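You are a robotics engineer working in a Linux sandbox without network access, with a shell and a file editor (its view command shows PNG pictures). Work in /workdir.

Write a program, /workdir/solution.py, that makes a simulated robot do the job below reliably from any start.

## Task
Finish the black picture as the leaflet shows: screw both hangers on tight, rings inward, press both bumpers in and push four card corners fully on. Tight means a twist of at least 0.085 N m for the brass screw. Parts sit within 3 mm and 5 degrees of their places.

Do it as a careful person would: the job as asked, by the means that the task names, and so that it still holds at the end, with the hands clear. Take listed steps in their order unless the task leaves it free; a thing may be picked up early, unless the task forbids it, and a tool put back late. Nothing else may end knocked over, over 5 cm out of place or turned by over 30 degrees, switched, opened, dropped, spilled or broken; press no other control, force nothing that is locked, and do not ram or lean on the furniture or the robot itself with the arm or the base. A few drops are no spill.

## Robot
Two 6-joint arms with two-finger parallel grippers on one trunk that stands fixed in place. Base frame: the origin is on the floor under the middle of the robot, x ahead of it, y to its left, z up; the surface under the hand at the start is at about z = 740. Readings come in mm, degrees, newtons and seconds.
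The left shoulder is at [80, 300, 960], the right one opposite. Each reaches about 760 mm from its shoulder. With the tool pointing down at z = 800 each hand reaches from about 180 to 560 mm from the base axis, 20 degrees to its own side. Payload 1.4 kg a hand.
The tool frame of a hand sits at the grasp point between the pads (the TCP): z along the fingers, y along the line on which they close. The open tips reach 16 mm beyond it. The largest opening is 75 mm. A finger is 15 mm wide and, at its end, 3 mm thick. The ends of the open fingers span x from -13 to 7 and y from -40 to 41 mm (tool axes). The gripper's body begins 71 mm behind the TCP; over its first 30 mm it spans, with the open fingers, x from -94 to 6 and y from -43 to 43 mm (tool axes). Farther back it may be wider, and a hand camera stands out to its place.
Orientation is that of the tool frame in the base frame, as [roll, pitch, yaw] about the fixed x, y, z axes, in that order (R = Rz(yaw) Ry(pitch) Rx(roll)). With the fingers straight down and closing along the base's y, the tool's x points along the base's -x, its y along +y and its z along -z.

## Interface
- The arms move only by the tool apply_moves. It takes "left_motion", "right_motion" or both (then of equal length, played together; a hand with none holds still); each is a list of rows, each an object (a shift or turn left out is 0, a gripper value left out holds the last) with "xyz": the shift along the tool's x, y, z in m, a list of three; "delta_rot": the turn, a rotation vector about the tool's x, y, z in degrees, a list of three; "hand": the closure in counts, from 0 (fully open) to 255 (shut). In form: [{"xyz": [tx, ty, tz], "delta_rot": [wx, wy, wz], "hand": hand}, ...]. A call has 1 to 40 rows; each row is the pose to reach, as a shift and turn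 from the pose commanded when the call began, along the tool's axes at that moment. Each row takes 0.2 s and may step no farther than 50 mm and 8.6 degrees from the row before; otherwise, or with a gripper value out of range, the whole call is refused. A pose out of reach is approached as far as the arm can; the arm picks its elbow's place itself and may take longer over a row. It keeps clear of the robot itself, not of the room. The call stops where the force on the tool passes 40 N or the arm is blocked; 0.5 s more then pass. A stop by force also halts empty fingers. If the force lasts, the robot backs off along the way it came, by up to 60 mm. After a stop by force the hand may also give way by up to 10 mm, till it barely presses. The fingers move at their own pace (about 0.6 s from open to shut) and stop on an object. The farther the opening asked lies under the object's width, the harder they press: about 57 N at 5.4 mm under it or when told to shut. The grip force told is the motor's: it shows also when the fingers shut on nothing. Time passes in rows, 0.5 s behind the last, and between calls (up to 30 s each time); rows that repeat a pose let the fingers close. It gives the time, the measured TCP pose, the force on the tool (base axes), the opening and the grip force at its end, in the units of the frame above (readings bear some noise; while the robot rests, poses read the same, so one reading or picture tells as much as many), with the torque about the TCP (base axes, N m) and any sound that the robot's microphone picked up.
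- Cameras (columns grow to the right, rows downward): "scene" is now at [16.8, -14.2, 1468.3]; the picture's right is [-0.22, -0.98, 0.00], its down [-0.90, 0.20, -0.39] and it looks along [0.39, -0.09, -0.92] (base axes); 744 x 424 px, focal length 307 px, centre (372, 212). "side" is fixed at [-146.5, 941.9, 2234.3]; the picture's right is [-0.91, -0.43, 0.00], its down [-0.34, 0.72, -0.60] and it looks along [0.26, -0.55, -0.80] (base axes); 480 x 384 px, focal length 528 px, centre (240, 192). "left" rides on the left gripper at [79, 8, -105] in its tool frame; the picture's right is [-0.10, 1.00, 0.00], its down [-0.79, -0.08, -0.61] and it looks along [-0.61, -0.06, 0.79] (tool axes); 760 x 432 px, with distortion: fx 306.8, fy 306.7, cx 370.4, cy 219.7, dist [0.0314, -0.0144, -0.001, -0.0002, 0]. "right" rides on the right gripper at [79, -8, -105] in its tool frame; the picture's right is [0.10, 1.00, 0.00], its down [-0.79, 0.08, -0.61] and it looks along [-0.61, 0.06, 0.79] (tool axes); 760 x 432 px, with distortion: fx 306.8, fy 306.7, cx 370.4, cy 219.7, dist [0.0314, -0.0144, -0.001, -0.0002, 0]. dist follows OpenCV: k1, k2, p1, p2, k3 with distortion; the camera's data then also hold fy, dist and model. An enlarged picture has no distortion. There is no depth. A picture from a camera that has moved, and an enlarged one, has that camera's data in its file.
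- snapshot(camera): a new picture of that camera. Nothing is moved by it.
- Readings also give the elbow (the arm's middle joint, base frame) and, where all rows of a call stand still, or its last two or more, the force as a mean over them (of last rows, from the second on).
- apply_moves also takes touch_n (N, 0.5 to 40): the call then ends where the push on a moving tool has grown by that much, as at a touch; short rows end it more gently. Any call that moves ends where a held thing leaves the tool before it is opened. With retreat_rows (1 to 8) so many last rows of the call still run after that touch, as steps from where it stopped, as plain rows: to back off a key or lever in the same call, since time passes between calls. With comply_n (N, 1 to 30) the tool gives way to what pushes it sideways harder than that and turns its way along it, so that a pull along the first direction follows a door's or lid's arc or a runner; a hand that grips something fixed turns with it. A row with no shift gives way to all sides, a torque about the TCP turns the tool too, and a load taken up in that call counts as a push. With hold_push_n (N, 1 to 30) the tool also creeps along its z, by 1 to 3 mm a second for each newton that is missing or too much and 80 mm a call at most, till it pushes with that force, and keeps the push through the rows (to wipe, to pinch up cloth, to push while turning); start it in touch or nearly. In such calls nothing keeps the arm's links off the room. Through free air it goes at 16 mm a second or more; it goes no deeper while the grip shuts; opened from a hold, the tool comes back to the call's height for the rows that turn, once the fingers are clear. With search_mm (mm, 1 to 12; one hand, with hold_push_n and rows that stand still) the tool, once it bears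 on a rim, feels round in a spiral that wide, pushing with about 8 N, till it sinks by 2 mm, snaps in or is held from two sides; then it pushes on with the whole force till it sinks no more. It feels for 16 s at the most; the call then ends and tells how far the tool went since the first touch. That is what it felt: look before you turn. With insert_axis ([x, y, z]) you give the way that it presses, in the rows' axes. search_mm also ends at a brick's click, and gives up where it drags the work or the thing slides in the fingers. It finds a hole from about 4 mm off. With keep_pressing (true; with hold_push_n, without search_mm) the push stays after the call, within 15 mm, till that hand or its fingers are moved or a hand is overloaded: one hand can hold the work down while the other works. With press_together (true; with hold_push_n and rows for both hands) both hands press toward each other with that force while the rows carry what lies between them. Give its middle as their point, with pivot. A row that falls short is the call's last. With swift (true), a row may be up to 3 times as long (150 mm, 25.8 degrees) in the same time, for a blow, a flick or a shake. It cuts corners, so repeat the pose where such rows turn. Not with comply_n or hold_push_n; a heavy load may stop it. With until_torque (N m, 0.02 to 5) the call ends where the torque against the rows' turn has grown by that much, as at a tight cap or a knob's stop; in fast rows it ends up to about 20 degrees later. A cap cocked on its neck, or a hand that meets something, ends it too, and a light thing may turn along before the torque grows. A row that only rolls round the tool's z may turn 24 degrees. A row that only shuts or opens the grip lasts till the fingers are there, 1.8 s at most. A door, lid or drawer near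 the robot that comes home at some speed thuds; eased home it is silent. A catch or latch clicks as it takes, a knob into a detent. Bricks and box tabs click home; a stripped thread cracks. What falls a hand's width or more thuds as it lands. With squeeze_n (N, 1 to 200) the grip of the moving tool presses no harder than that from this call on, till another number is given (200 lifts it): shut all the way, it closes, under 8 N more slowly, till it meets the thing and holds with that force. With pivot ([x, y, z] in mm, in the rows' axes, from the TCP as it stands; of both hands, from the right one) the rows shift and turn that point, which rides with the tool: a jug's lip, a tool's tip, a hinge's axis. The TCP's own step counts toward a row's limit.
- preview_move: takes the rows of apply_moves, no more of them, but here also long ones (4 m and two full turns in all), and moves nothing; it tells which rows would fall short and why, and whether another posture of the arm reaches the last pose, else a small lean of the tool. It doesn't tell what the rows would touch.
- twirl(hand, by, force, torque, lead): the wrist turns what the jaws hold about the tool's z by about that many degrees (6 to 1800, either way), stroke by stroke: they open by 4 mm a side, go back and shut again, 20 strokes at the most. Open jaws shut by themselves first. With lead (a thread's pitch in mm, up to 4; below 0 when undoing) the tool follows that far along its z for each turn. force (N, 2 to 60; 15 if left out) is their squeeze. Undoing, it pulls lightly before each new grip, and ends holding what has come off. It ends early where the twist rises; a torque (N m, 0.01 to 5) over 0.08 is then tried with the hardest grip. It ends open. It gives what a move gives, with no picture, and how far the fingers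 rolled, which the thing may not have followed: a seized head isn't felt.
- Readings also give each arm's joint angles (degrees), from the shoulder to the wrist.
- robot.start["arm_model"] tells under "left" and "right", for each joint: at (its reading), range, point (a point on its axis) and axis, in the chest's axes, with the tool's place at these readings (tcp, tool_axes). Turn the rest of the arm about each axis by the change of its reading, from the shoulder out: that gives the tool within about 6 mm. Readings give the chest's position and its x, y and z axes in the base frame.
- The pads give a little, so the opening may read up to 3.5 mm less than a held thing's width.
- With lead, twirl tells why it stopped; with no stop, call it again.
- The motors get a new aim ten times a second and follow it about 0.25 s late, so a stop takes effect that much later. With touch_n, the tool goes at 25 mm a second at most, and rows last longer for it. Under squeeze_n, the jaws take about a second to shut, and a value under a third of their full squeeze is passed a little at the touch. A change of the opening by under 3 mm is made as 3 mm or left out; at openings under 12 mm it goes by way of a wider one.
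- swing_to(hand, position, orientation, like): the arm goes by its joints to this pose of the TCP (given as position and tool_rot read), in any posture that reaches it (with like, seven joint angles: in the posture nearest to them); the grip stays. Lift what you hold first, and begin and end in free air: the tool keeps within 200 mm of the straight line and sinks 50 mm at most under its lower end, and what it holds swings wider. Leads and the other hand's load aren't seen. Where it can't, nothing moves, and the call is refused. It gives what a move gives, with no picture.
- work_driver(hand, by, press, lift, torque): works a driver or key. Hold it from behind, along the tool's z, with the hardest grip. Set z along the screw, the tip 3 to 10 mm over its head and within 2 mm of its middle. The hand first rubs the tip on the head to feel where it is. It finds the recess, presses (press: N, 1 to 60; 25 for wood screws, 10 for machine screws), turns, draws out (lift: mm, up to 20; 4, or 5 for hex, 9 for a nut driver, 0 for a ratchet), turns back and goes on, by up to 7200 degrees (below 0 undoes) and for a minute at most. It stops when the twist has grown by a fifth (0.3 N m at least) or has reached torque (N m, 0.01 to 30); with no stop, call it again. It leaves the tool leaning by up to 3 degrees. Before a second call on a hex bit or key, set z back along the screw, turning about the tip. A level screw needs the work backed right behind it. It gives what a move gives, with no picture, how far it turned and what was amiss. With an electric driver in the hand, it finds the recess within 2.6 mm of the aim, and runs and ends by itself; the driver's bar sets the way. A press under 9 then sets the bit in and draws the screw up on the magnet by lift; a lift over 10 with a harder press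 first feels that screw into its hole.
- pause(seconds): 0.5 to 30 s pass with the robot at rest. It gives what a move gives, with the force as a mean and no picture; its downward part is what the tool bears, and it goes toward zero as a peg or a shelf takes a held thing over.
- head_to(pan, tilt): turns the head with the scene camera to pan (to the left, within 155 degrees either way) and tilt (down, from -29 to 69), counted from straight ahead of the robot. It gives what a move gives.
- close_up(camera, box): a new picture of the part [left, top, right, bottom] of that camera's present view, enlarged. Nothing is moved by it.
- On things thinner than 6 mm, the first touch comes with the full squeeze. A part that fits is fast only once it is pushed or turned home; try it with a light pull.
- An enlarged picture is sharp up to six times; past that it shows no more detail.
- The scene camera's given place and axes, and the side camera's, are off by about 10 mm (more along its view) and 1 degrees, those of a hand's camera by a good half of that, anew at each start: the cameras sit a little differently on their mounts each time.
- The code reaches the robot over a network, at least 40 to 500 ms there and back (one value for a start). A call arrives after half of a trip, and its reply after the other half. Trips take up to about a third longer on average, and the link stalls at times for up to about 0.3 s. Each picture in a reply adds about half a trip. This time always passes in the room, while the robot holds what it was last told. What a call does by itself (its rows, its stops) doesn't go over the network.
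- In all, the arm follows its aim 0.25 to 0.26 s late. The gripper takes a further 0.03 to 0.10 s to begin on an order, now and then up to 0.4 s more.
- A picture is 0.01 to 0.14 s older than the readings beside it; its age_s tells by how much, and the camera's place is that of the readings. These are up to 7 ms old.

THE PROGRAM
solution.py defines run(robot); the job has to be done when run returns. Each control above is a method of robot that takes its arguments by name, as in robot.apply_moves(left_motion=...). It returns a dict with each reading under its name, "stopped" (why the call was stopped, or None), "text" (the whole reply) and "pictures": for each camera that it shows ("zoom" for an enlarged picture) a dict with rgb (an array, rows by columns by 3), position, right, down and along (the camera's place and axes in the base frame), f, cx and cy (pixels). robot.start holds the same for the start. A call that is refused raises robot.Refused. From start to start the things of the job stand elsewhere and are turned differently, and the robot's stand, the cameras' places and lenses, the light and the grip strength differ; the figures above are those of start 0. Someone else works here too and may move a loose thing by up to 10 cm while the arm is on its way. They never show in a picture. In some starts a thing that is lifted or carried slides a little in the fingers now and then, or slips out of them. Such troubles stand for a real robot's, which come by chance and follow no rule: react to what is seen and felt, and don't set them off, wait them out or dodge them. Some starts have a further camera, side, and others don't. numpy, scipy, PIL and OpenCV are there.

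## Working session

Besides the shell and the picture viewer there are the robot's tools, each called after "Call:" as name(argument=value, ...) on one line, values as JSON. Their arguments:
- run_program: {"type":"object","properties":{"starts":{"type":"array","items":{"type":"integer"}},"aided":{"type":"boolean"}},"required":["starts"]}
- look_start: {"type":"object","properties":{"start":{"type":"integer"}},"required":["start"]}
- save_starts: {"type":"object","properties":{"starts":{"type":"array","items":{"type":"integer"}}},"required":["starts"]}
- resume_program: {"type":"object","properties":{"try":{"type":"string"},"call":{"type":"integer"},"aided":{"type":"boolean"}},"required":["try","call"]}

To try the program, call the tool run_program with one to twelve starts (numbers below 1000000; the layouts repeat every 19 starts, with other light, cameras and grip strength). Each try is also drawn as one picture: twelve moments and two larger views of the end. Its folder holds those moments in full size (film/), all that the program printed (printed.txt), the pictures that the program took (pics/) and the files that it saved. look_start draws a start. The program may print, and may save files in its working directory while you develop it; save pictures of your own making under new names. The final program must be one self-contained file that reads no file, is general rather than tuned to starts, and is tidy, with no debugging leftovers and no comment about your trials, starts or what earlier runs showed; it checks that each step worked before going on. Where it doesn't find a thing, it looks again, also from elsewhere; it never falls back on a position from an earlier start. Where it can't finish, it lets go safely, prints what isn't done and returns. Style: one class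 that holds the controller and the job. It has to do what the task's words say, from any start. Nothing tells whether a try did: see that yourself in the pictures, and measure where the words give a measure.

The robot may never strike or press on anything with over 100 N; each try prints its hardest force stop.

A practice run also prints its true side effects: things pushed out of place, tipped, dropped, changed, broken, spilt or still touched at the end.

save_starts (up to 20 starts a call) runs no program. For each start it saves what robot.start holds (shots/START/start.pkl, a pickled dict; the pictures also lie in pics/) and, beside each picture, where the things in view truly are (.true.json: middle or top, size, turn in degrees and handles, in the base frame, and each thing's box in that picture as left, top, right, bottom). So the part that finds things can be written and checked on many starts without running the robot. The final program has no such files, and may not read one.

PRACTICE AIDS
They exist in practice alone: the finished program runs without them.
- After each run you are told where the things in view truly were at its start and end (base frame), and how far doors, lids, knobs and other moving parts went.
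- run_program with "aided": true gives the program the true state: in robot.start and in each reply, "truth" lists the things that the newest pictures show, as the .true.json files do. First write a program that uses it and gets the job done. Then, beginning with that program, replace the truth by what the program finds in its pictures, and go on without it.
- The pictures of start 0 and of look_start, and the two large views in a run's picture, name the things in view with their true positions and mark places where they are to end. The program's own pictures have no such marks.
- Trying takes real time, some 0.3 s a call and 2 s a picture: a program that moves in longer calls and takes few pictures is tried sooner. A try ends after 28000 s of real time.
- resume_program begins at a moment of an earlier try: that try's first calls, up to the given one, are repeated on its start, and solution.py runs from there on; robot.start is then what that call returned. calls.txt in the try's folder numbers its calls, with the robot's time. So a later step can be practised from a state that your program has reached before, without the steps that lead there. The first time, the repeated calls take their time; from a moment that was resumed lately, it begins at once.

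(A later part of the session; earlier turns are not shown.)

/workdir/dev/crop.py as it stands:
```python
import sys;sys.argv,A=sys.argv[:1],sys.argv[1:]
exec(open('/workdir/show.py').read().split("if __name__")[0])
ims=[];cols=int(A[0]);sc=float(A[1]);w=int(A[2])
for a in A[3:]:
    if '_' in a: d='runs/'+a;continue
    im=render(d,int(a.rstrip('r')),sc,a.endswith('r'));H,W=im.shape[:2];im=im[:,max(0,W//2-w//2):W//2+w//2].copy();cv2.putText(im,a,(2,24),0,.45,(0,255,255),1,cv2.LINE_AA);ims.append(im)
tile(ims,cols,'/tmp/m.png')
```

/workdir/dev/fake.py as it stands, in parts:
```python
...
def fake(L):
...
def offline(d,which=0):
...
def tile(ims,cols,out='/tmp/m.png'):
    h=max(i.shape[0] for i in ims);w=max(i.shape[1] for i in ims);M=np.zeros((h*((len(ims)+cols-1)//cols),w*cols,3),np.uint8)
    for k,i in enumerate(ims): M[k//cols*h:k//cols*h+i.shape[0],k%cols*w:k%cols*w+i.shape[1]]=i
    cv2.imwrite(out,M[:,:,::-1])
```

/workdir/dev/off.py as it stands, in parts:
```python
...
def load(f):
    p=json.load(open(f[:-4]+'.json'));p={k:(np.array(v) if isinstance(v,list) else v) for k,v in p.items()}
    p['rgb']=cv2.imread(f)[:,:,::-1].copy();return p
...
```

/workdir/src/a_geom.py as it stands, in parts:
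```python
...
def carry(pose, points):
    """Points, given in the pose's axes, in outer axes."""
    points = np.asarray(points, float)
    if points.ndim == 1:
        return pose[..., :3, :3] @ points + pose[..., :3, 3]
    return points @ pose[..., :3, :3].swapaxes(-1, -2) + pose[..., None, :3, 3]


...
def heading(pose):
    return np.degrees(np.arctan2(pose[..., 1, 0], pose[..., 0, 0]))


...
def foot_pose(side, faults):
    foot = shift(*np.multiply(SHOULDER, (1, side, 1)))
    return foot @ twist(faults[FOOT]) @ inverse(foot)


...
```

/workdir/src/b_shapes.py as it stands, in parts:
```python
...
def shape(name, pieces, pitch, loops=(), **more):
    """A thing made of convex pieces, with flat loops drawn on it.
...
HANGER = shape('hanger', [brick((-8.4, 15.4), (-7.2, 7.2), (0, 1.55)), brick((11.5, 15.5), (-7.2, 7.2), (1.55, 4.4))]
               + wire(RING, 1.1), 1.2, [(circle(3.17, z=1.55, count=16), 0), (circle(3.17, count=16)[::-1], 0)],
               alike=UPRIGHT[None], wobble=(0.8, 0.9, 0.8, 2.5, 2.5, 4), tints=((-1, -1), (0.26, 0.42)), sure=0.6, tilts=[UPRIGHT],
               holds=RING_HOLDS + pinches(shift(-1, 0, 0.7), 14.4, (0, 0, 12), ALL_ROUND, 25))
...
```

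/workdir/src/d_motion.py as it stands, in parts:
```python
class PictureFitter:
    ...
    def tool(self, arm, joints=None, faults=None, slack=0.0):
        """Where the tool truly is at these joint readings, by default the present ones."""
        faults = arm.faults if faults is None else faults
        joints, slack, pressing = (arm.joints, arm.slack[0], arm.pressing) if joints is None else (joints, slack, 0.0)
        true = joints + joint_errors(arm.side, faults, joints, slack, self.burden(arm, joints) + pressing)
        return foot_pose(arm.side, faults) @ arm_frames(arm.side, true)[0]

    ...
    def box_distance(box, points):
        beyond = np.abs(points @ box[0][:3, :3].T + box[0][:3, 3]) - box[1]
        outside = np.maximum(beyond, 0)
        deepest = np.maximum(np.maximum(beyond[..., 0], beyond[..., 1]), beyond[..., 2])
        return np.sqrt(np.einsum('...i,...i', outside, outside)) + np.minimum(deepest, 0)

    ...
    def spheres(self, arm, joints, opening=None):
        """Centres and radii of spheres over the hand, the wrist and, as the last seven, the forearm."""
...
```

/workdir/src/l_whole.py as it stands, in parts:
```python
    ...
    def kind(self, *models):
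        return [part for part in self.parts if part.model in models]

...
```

```bash
cd /workdir && ./lg 042_start59 94 122 all | cut -c1-130; ./lg 042_start42 303 420 | cut -c1-140; ./lg 042_start58 364 443 | cut -c1-140;  ./lg 042_start48 320 394 | cut -c1-140
```

```text
94:STEP mount_hanger right screw # 173 256.7
95:move right hanger right 21.6 -30.0 1.02 # 173 256.7
first right hanger [1.6 -1 -0.6 -0.6 2.6 0.1] 0.73 v 63
see right hanger [0.2 0.7 0.1 -0.2 1 0.6] 0.54 1.0 v 64
see right hanger [0 0.1 -0.2 -0.3 1 0.9] 0.58 1.0 v 65
right screw: the fingers do not get to the hanger
track [-0.1 -0.1 0 0 0 0.1] 0.94 0.94 tilt 0.01 v 66
review right hanger [-1.4 1.3 0 0 0 -2.5] 0.71 1.0 v 67
review right screw [0 0 0 0 0 12.1] 0.64 1.0 v 68
105:STEP mount_hanger right screw # 186 274.0
106:move right hanger right 21.6 -30.0 1.02 # 186 274.0
first right hanger [1.6 -1.1 -1.2 -0.2 1.9 2.3] 0.75 v 69
see right hanger [-0.4 -0.5 1 0 -0.7 1.2] 0.58 1.0 v 70
see right hanger [0.1 -0.3 -0.1 0.3 -0.4 0.5] 0.56 1.0 v 71
right screw: the fingers do not get to the hanger
track [0 0 0 0 0 0] 0.94 0.94 tilt 0.01 v 72
review right hanger [-1.4 1.8 0 0 0 -4] 0.7 1.0 v 73
review right screw [0 0 0 0 0 -18.2] 0.64 1.0 v 74
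116:STEP mount_hanger right screw # 198 289.0
117:move right hanger right 21.6 -30.0 1.02 # 198 289.0
first right hanger [0.7 -1.4 -0.9 0.8 -1.2 2.6] 0.74 v 75
see right hanger [0.6 -0.4 0.3 -0.8 0.9 1.6] 0.6 1.0 v 76
see right hanger [0.7 0.3 -1.1 0.2 0.2 1.4] 0.57 1.0 v 77
right screw: the fingers do not get to the hanger
303:STEP fit_corner upper left corner # 415 670.8
304:move upper left corner left 27 -20.0 0.8 relay # 415 670.8
held [-7 -0.4 2.1 0.5 -17.4 0.7] 0.64 SLID 0.8 0.79 25.6 v 168
311:move upper left corner left 52 45.0 0.27 # 432 699.4
first upper left corner [8.8 6.4 -1.6 -0.7 0.1 0.3] 0.79 v 170
tilt 11 depth 15 err [1.2 -1.4 1.4 0 -0.2 0] F [0.8 -1.3 -0.1] w 51.6 # 456
TRUE [3.5 27.1 0] yaw -164.0 tilt 1
held [3.7 -2.6 5.8 0.2 13.7 0.1] 0.63 SLID 0.78 0.85 51.6 v 176
push upper left corner left 12.0 15.0 -45.0 # 460 738.9
see upper left corner [-0.1 1.4 0.2 -0.4 0.1 1.4] 0.35 0.98 v 178
upper left corner: the corner is not where it was
review upper left corner [-5.5 -3.3 0 0 0 -0.2] 0.5 1.0 v 180
349:STEP fit_corner upper left corner # 475 747.5
350:move upper left corner left 27 -10.0 0.75 relay # 475 747.5
357:move upper left corner left 52 60.0 0.24 # 493 815.5
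see upper left corner [-3.7 1.2 -0.2 0.2 -0.3 -2.5] 0.83 0.91 v 197
tilt 11 depth 19 err [15.5 2.3 24.4 -1.9 -4.5 0.5] F [7.1 2.5 7.2] w 51.1 # 515
TRUE [1.6 19.1 0] yaw -161.0 tilt 4
held [0.3 -1.4 -0.5 1 5.2 0.6] 0.49 SLID 0.73 0.74 51.3 v 201
upper left corner: the corner does not go on
review upper right corner [0.4 -7.5 0 0 -0.1 9.7] 0.58 1.0 v 204
378:STEP fit_corner upper left corner # 527 876.6
379:move upper left corner left 52 50.0 0.24 # 527 876.6
tilt 11 depth 15 err [18.7 5.4 24.8 -1.4 -4.3 1.4] F [-0.8 3.3 8.2] w 51.1 # 547
TRUE [3.7 13.1 0] yaw -158.0 tilt 4
upper left corner: the corner does not go on
review upper right corner [2.4 -4.1 0 0 -0.1 -5.3] 0.57 1.0 v 215
400:STEP fit_corner upper left corner # 559 936.3
401:move upper left corner left 52 50.0 0.23 # 559 936.3
tilt 11 depth 15 err [19.7 4 25.5 -1.5 -4.9 0.8] F [-0.2 3 8.4] w 51.1 # 576
TRUE [6.8 9.1 0] yaw -168.0 tilt 3
upper left corner: the corner does not go on
review upper right corner [3.1 -5 0 0.1 0 -11.2] 0.58 1.0 v 226
364:STEP fit_corner upper right corner # 525 868.4
365:move upper right corner left 27 -20.0 0.81 relay # 525 868.4
held [-2.8 -0.1 0.2 -0.7 -5.2 -0.4] 0.64 SLID 0.78 0.78 25.8 v 212
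372:move upper right corner right 52 -35.0 0.72 # 540 894.1
tilt 11 depth 15 err [0.2 0.8 1.1 -0.1 -0.1 0.1] F [-3.1 -0.4 -0.6] w 51.1 # 558
TRUE [25.8 -11.1 0] yaw 89.0 tilt 2
push upper right corner right 0.0 15.0 -45.0 # 562 933.4
OFFSET upper right corner [22.7 -6.2 -1 -0.3 2.1 -0.4] TRUE [21.7 -8.1 0] yaw 89.0 tilt 2
review upper right corner [10.9 -4.2 0 0 0 20] 0.57 0.56 v 224
OFFSET upper right corner [10.9 -4.2 0 0 0 20] TRUE [11.6 -2.3 0] yaw 109.0 tilt 0
push upper right corner right 0.0 15.0 -45.0 # 573 955.1
OFFSET upper right corner [11.1 -2.7 -0.8 -0.2 0.3 20.2] TRUE [10.2 -4.2 0] yaw 109.0 tilt 0
review upper right corner [9.8 -4.3 0 0 0 18] 0.55 0.57 v 228
OFFSET upper right corner [9.8 -4.3 0 0 0 18] TRUE [9.2 -3.2 0] yaw 108.0 tilt 0
push upper right corner right 0.0 15.0 -45.0 # 584 979.1
OFFSET upper right corner [9.8 -2.9 -0.8 -0.3 0.2 18.1] TRUE [9.2 -3.2 0] yaw 108.0 tilt 0
review upper right corner [8.4 -4.1 0 0 0 15] 0.57 0.58 v 232
OFFSET upper right corner [8.3 -4.1 0 0 0 15] TRUE [8.2 -3.2 0] yaw 105.0 tilt 0
push upper right corner right 0.0 15.0 -45.0 # 595 1003.0
picture [0.9 -1.1 1.1 0.2 0 0.1] 0.41 0.19 v 233
OFFSET upper right corner [9.2 -3 -0.1 0.1 0.1 15.2] TRUE [8.2 -4.2 0] yaw 105.0 tilt 0
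review upper right corner [7.5 -3.9 0 0 0 13.4] 0.57 0.59 v 236
OFFSET upper right corner [7.5 -4 0 0 0 13.4] TRUE [7.2 -4.2 0] yaw 103.0 tilt 0
upper right corner: the corner does not go home
415:STEP fit_corner upper right corner # 607 1027.0
push upper right corner right 0.0 15.0 -45.0 # 607 1027.0
OFFSET upper right corner [7.1 -2.4 -0.9 -0.2 0.3 13.7] TRUE [7.2 -4.2 0] yaw 103.0 tilt 0
review upper right corner [7 -3.8 0 0 0 12.5] 0.56 0.59 v 241
OFFSET upper right corner [7 -3.8 0 0 0 12.5] TRUE [6.2 -4.2 0] yaw 102.0 tilt 0
push upper right corner right 0.0 15.0 -45.0 # 618 1051.1
picture [0.6 -1 1 0.1 0 0.1] 0.38 0.19 v 242
OFFSET upper right corner [7.8 -2.6 -0.2 0.1 0.2 12.7] TRUE [6.2 -4.2 0] yaw 102.0 tilt 0
review upper right corner [6.3 -3.5 0 0 0 11.1] 0.55 0.59 v 245
OFFSET upper right corner [6.3 -3.5 0 0 0 11.1] TRUE [5.2 -3.2 0] yaw 101.0 tilt 0
push upper right corner right 0.0 15.0 -45.0 # 629 1074.9
picture [1 -0.3 0.6 0.2 0 -0.1] 0.45 0.19 v 246
OFFSET upper right corner [6.3 -2 -0.7 -0.1 0.2 11.3] TRUE [5.2 -3.2 0] yaw 101.0 tilt 0
review upper right corner [5.7 -3.2 0 0 0 9.7] 0.57 0.6 v 249
OFFSET upper right corner [5.7 -3.3 0 0 0 9.7] TRUE [5.2 -3.2 0] yaw 100.0 tilt 0
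push upper right corner right 0.0 15.0 -45.0 # 640 1098.9
picture [0.6 2.3 0.6 0.3 0 0.1] 0.43 0.2 v 250
OFFSET upper right corner [5.6 -4.6 -0.7 -0.3 0.3 9.8] TRUE [5.2 -3.2 0] yaw 100.0 tilt 0
OFFSET upper right corner [1.2 0 0 0 0 -0.1] TRUE [0.2 -0.2 0] yaw 90.0 tilt 0
320:STEP fit_corner upper right corner # 454 692.9
321:move upper right corner left 27 0.0 1.03 relay # 454 692.9
held [-1.2 -0.1 1.3 -0.3 -1.6 -0.9] 0.62 SLID 0.86 0.8 25.9 v 180
328:move upper right corner left 52 25.0 1.11 relay # 475 723.3
first upper right corner [-10.6 -2.6 -1.4 -0.1 -0.3 0.2] 0.86 v 182
335:move upper right corner left 52 0.0 0.78 relay # 490 745.9
342:move upper right corner left 52 -15.0 1.21 relay # 512 781.1
349:move upper right corner left 52 -25.0 1.14 relay # 531 806.6
356:move upper right corner left 52 -35.0 0.84 relay # 547 827.8
363:move upper right corner left 52 -35.0 0.84 relay # 567 854.2
upper right corner: the corner does not come to lie as needed
376:STEP fit_corner upper right corner # 586 877.3
377:move upper right corner right 52 0.0 1.01 # 586 877.3
tilt 11 depth 23 err [2 -0.2 0 -0.5 -0.6 0.1] F [-0.5 -0.5 0.5] w 51.1 # 605
TRUE [18.9 -20.2 0] yaw -172.0 tilt 177
push upper right corner right 0.0 15.0 -30.0 # 609 908.8
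OFFSET upper right corner [10.5 -15.2 -1.3 1.6 0.1 8.4] TRUE [9.9 -16.3 0] yaw -173.0 tilt 178
OFFSET upper right corner [0 -0.1 0 0 0.1 0] TRUE [-0.4 -0.5 0] yaw 179.0 tilt 180
```

```bash
cd /workdir && cat > dev/t58.py <<'E'
exec(open('/workdir/dev/fake.py').read())
d=sys.argv[1];job,get=offline(d,-1)
for m in pickle.load(open(f'/workdir/runs/{d}/moves.pkl','rb')):
    if int(sys.argv[2])<=m['call']<=int(sys.argv[3]):
        a=job.arms[m['side']>0];p=lambda j:carry(job.tool(a,j),(0,0,11));print(m['call'],m['by'],len(m['aims']),'at',p(m['j1']).round(1),'aim-at',(p(m['aims'][-1])-p(m['j1'])).round(1),'dj',(m['aims'][-1]-m['j1']).round(1),'j',m['j1'].round())
E
python3 dev/t58.py 042_start59 178 183;python3 dev/t58.py 042_start42 510 516; python3 dev/crop.py 3 0.7 530 042_start59 65 67 042_start42 178 200 201 042_start58 228
```

```text
178 glide 5 at [ 384.  -360.7  753.1] aim-at [-2.3  1.1 -7. ] dj [ 0.   1.3  0.2 -0.9  0.1 -0. ] j [-18.  25. 131.   4.  17.  32.]
180 pinch 2 at [ 384.1 -360.5  752.9] aim-at [-2.4  1.4 -6.2] dj [ 0.2  1.1  0.1 -0.5 -0.2 -0. ] j [-18.  25. 131.   4.  17.  32.]
181 pinch 2 at [ 384.2 -360.6  752.7] aim-at [-2.7  1.9 -9.4] dj [ 0.1  1.8  0.1 -1.   0.1  0.3] j [-18.  25. 131.   4.  16.  32.]
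182 pinch 2 at [ 384.2 -360.8  752.6] aim-at [ -3.    2.6 -12.5] dj [ 0.3  2.3  0.4 -1.8  0.1  0.4] j [-18.  25. 130.   5.  17.  32.]
183 travel 13 at [ 130.8 -419.1 1004.4] aim-at [-1.5 -1.3  5.7] dj [-0.3 -0.3 -1.2  0.8 -0.4 -0.1] j [-52. -22. 113.  83.   0.  20.]
510 glide 9 at [621.8  11.4 839.8] aim-at [-11.8 -10.2 -16.5] dj [-1.3  1.1  0.5  0.4  0.3  0.5] j [-18.  67.  41.  37. -41. -52.]
511 hang_corner 2 at [621.1   7.9 839.5] aim-at [-10.1  -6.4 -12.6] dj [-0.9  1.2 -0.6  1.7  0.1  0.1] j [-19.  67.  43.  35. -41. -52.]
512 hang_corner 2 at [620.6   4.8 838.1] aim-at [-19.6  -8.7 -26.3] dj [-1.4  1.6  0.8  1.8 -0.   0.3] j [-19.  67.  42.  35. -41. -52.]
513 hang_corner 2 at [620.3   3.5 837.4] aim-at [-29.3 -10.1 -39.2] dj [-1.8  2.6  1.   3.  -0.2  0.2] j [-19.  67.  42.  35. -41. -52.]
514 glide 12 at [622.1   1.8 837.7] aim-at [-13.3  -1.  -25. ] dj [-0.6  2.1 -0.3  2.4  0.3 -0.3] j [-19.  68.  42.  34. -41. -52.]
515 glide 21 at [621.3  -1.6 837.1] aim-at [-18.2  -1.4 -29.7] dj [-0.7  2.4 -0.5  3.8  0.3 -0.1] j [-18.  69.  42.  30. -49. -46.]
516 glide 15 at [617.7  -7.  836.5] aim-at [-22.7  -5.7 -29.4] dj [-1.2  1.9  0.3  3.6  0.1  0.1] j [-18.  69.  43.  28. -50. -44.]
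```

View /tmp/m.png

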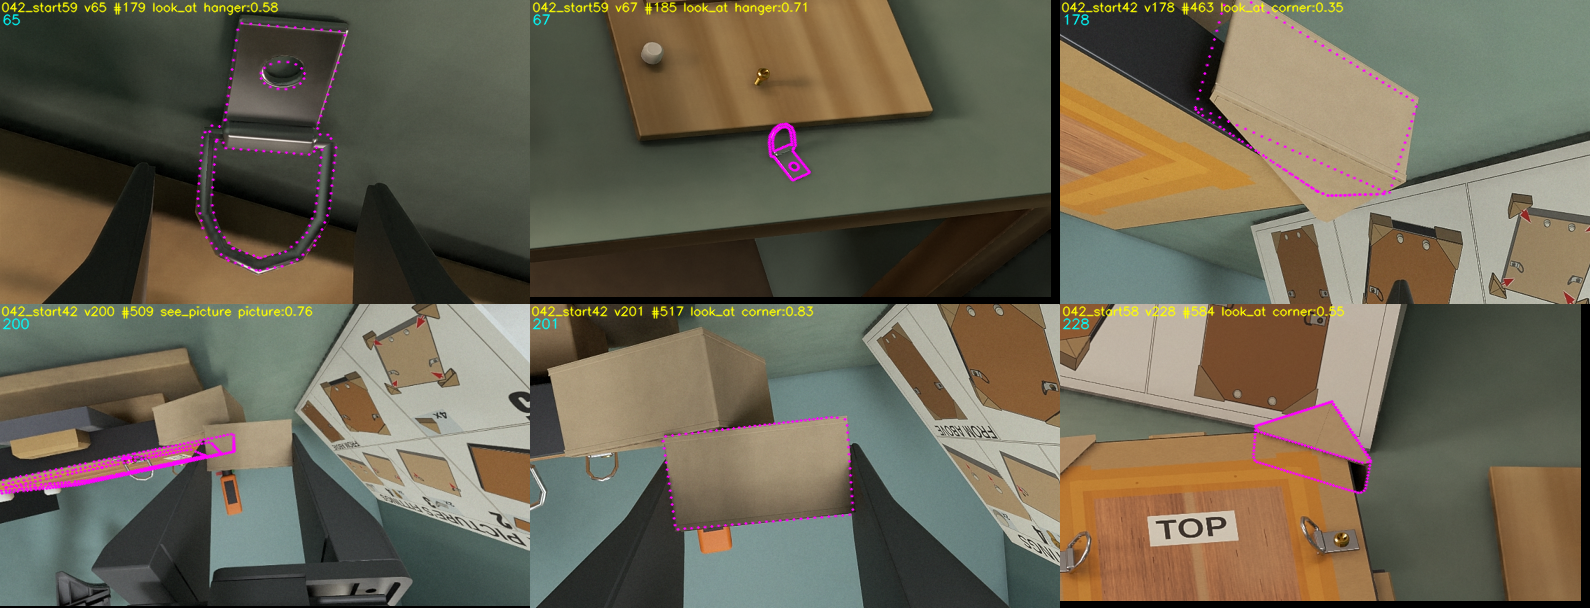

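```bash
cd /workdir && ls runs/042_start59/film | tail -4; ./lg 042_start59 222 228 all; python3 dev/t58.py 042_start59 334 341; python3 - <<'E'
exec(open('/workdir/dev/fake.py').read())
job,get=offline('042_start59',-1);print(job.picture[:3,3],job.boards[0][:3,3],heading(job.boards[0]));h=job.kind(HANGER)[1];print(h.pose);a=job.arms[0];print(job.tool(a),a.opening,a.force)
c,r=job.spheres(a,a.joints);c=carry(foot_pose(a.side,a.faults),c)
for k,b in job.boxes.items(): D=job.box_distance(b,c)-r;print(k,D.min().round(1),D.argmin(),end='; ')
F=sorted(glob.glob('runs/042_start59/film/*'));ims=[cv2.imread(f)[:,:,::-1] for f in F[-2:]];print([i.shape for i in ims])
tile([cv2.resize(i,None,fx=430/i.shape[0],fy=430/i.shape[0]) for i in ims[:1]]+[np.clip(255*(get(get.n-1).image/255)**.55,0,255).astype(np.uint8)],2)
E
```

```text
08_278s.png
09_345s.png
10_432s.png
11_509s.png
222:STEP tighten right screw # 332 496.3
223:move right hanger right 21.6 -30.0 1.02 # 332 496.3
first right hanger [1.1 -0.5 -1 -0.3 0.5 0.8] 0.78 v 124
see right hanger [-0.4 -0.6 0.5 0.2 -1.4 0.1] 0.64 1.0 v 125
see right hanger [0.6 0 -0.5 0.3 -1.1 -0.1] 0.61 1.0 v 126
right screw: the fingers do not get to the hanger
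335 glide 7 at [ 380.9 -361.1  759.4] aim-at [-1.5  1.  -2.3] dj [ 0.2  0.3  0.1 -0.1 -0.3 -0.5] j [-19.  23. 132.   4.  18.  32.]
337 glide 5 at [ 382.7 -360.5  752. ] aim-at [-1.6  1.1 -6.3] dj [ 0.2  0.9  0.8 -1.9 -0.2 -0.1] j [-19.  24. 133.   2.  19.  32.]
339 pinch 2 at [ 382.7 -360.5  751.8] aim-at [-1.6  1.2 -5.4] dj [ 0.2  1.   0.3 -0.9 -0.1 -0.1] j [-19.  25. 133.   2.  19.  32.]
340 pinch 2 at [ 382.8 -360.3  751.7] aim-at [-0.8  1.4 -7.9] dj [ 0.2  1.6  0.1 -1.2  0.1  0.4] j [-19.  25. 133.   2.  18.  31.]
341 pinch 2 at [ 383.1 -360.5  751.6] aim-at [ -0.4   1.8 -10.3] dj [ 0.1  2.1  0.3 -2.2  0.3  0.4] j [-19.  25. 132.   2.  18.  32.]
[498.5  -49.93 824.  ] [ 530.66 -370.    750.5 ] -0.07836133398517951
[[   0.94   -0.35    0.02  365.53]
 [   0.35    0.94   -0.   -367.2 ]
 [  -0.02    0.01    1.    739.5 ]
 [   0.      0.      0.      1.  ]]
[[  -0.83   -0.35    0.43  378.26]
 [  -0.3     0.94    0.17 -362.79]
 [  -0.47    0.02   -0.88  761.33]
 [   0.      0.      0.      1.  ]] 33.3 [-6.4 -1.4 15.8]
picture 159.2 44; cradle 237.1 44; cradle across 167.8 44; table 4.8 18; parts board 3.6 20; corner board 466.9 44; rack 105.2 32; fence 202.2 51; leaflet 323.9 35; block 145.3 42; driver 145.5 42; [(400, 640, 3), (400, 640, 3)]
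```

View /tmp/m.png

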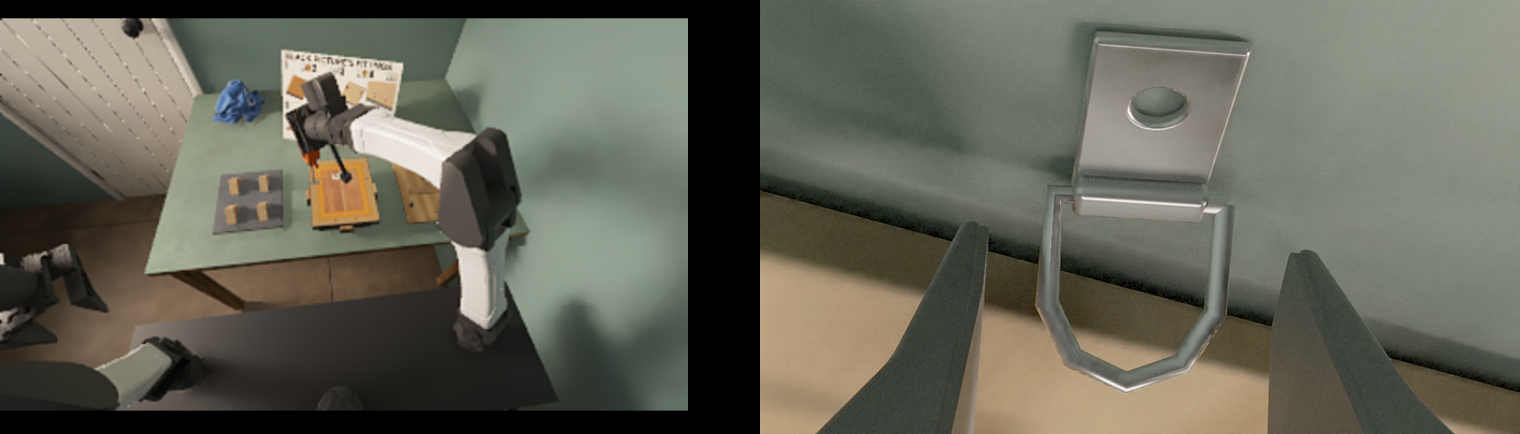

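```bash
cd /workdir && ./lg 042_start42 30 35 all | cut -c1-110; ./lg 042_start58 30 35 all | cut -c1-110; grep -n "track" runs/042_start42/out.txt runs/042_start58/out.txt | awk -F'[][]' '{split($2,a," "); if (a[1]^2+a[2]^2>3) print}' | sed 's/  */ /g' | cut -c9-100; sed -n 60,116p src/f_survey.py
```

```text
30:STEP draw_picture cradle # 42 92.0
draw right -30.0 0.61 0.06 # 42 92.0
truth black picture frame [500 -116 813] -90.0 0
truth picture cradle [500 -116 777] -90.0 0
picture [-0.1 -1.1 0.2 0.1 -0.1 0] 0.75 0.63 v 26
track [7.3 -0.5 0 0 0 0] 0.88 1.0 tilt 0.0 v 27
30:STEP draw_picture cradle # 45 106.3
draw right -30.0 0.39 0.37 # 45 106.3
truth black picture frame [500 -66 813] -90.0 0
truth picture cradle [500 -66 777] -90.0 0
picture [1.6 0.7 0.1 0 -0.1 0] 0.79 0.68 v 29
track [7.4 -0.4 0 0 0 -0.1] 0.87 0.96 tilt 0.39 v 30
_start42/out.txt:35: track [ 7.26 -0.54 0. -0. -0. -0.01] 0.88 1.0 tilt 0.0 v 27
_start58/out.txt:35: track [ 7.42 -0.38 0. -0. 0. -0.06] 0.87 0.96 tilt 0.39 v 30
_start58/out.txt:467: track [ 1.85 -0.74 0. -0. -0. 0.02] 0.87 0.5 tilt 0.4 v 268

    @staticmethod
    def match(view, model, poses, reach, grain):
        """The best fit of a large upright thing near the poses."""
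        fits = [align(view, model, pose, spread(8, 8, 2, 0.3, 0.3, 4), (4, 3, 2))
                for _, pose in search(view, model, poses, reach, grain, 3)]
        return max(fits, key=lambda fit: fit.score)

    def find_furniture(self, view):
        """Finds the two boards, the driver in its block and the leaflet."""
        plan, places = plan_view(view, BOARD_Z, self.picture[:2, 3] - (330, 620), self.picture[:2, 3] + (330, 620), 4)
        red, yellow = tints(blur(plan, 0.8))
        across = carry(inverse(self.picture), places)[..., 1]
        wood = (red > 0.09) & (red < 0.55) & (yellow > 0.4) & (np.abs(across) > 150)
        grey = (yellow < np.median(yellow) - 0.1) & (red > np.median(red)) & (np.abs(across) > 150)
        grey &= np.abs(carry(inverse(self.picture), places)[..., 0]) < 170
        self.boards = []
        for model, mask in ((PARTS_BOARD, wood), (CORNER_BOARD, grey)):
            length, width, _ = model.points.max(0)
            _, pose = match_pattern(mask.astype(np.float32), places, [(-length, length, width, 1)],
                                    heading(self.picture) + np.arange(-30, 31, 3))
            fit = self.match(view, model, pose @ turn('z', np.arange(-6.0, 7, 2)), 40, 2.5)
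            if fit.score < 0.35:
                return False
            near = self.look(None, carry(fit.pose, model.points))
            hide(near, [self.box_corners(SHELF)])
            fit = align(near, model, fit.pose, spread(3, 3, 0.5, 0.2, 0.2, 1), (6, 4, 2))
            print('   board', round(fit.score, 2), round(fit.seen, 2), fit.pose[2, 3].round(1))  # DEV
            self.boards.append(fit.pose)
            self.set_box(model.name, fit.pose, model.points.min(0), model.points.max(0))
        self.set_box('rack', self.boards[0], (-21, -94, 0), (9, 79, 6))
        self.set_box('fence', self.picture, (-600, -900, -200), (800, -590, 800))
        fit = self.match(view, LEAFLET, self.picture @ shift(240, 0, TABLE_Z - PICTURE_Z)
                         @ turn('z', np.arange(-24.0, 25, 2)), 130, 4.0)
        self.set_box('leaflet', fit.pose @ LEAFLET_LEAN, (-4, -220, 0), (60, 220, 308))
        self.leaflet = fit
        return self.find_driver(view)

    def find_driver(self, view):
        red, yellow = tints(blur(view.image, 0.8))
        for patch in patches((red > 0.55) & (yellow > 0.7), 3, 100):
            middle = on_level(view, patch.mean(0), BOARD_Z + 175)[0]
            if norm(middle[:2] - self.boards[0][:2, 3]) < 220:
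                break
        else:
            return False
        pose = shift(*middle[:2], self.boards[0][2, 3] + 6) @ turn('z', heading(self.boards[0]))
        near = self.look(None, carry(pose, brick((-50, 50), (-70, 70), (0, 225))))
        self.driver = self.match(near, DRIVER, pose @ turn('z', np.arange(-40.0, 41, 5)), 40, 1.2)
        self.driver.name, self.driver.model = 'driver', DRIVER
        pose = shift(*self.driver.pose[:2, 3], self.boards[0][2, 3]) @ turn('z', heading(self.boards[0]))
        self.block = self.match(near, BLOCK, pose @ turn('z', np.arange(-15.0, 16, 3)), 25, 1.2)
        self.set_box('block', self.block.pose, BLOCK.points.min(0), BLOCK.points.max(0))
        self.set_box('driver', self.driver.pose, *DRIVER.room)
        return self.driver.score > 0.3
```

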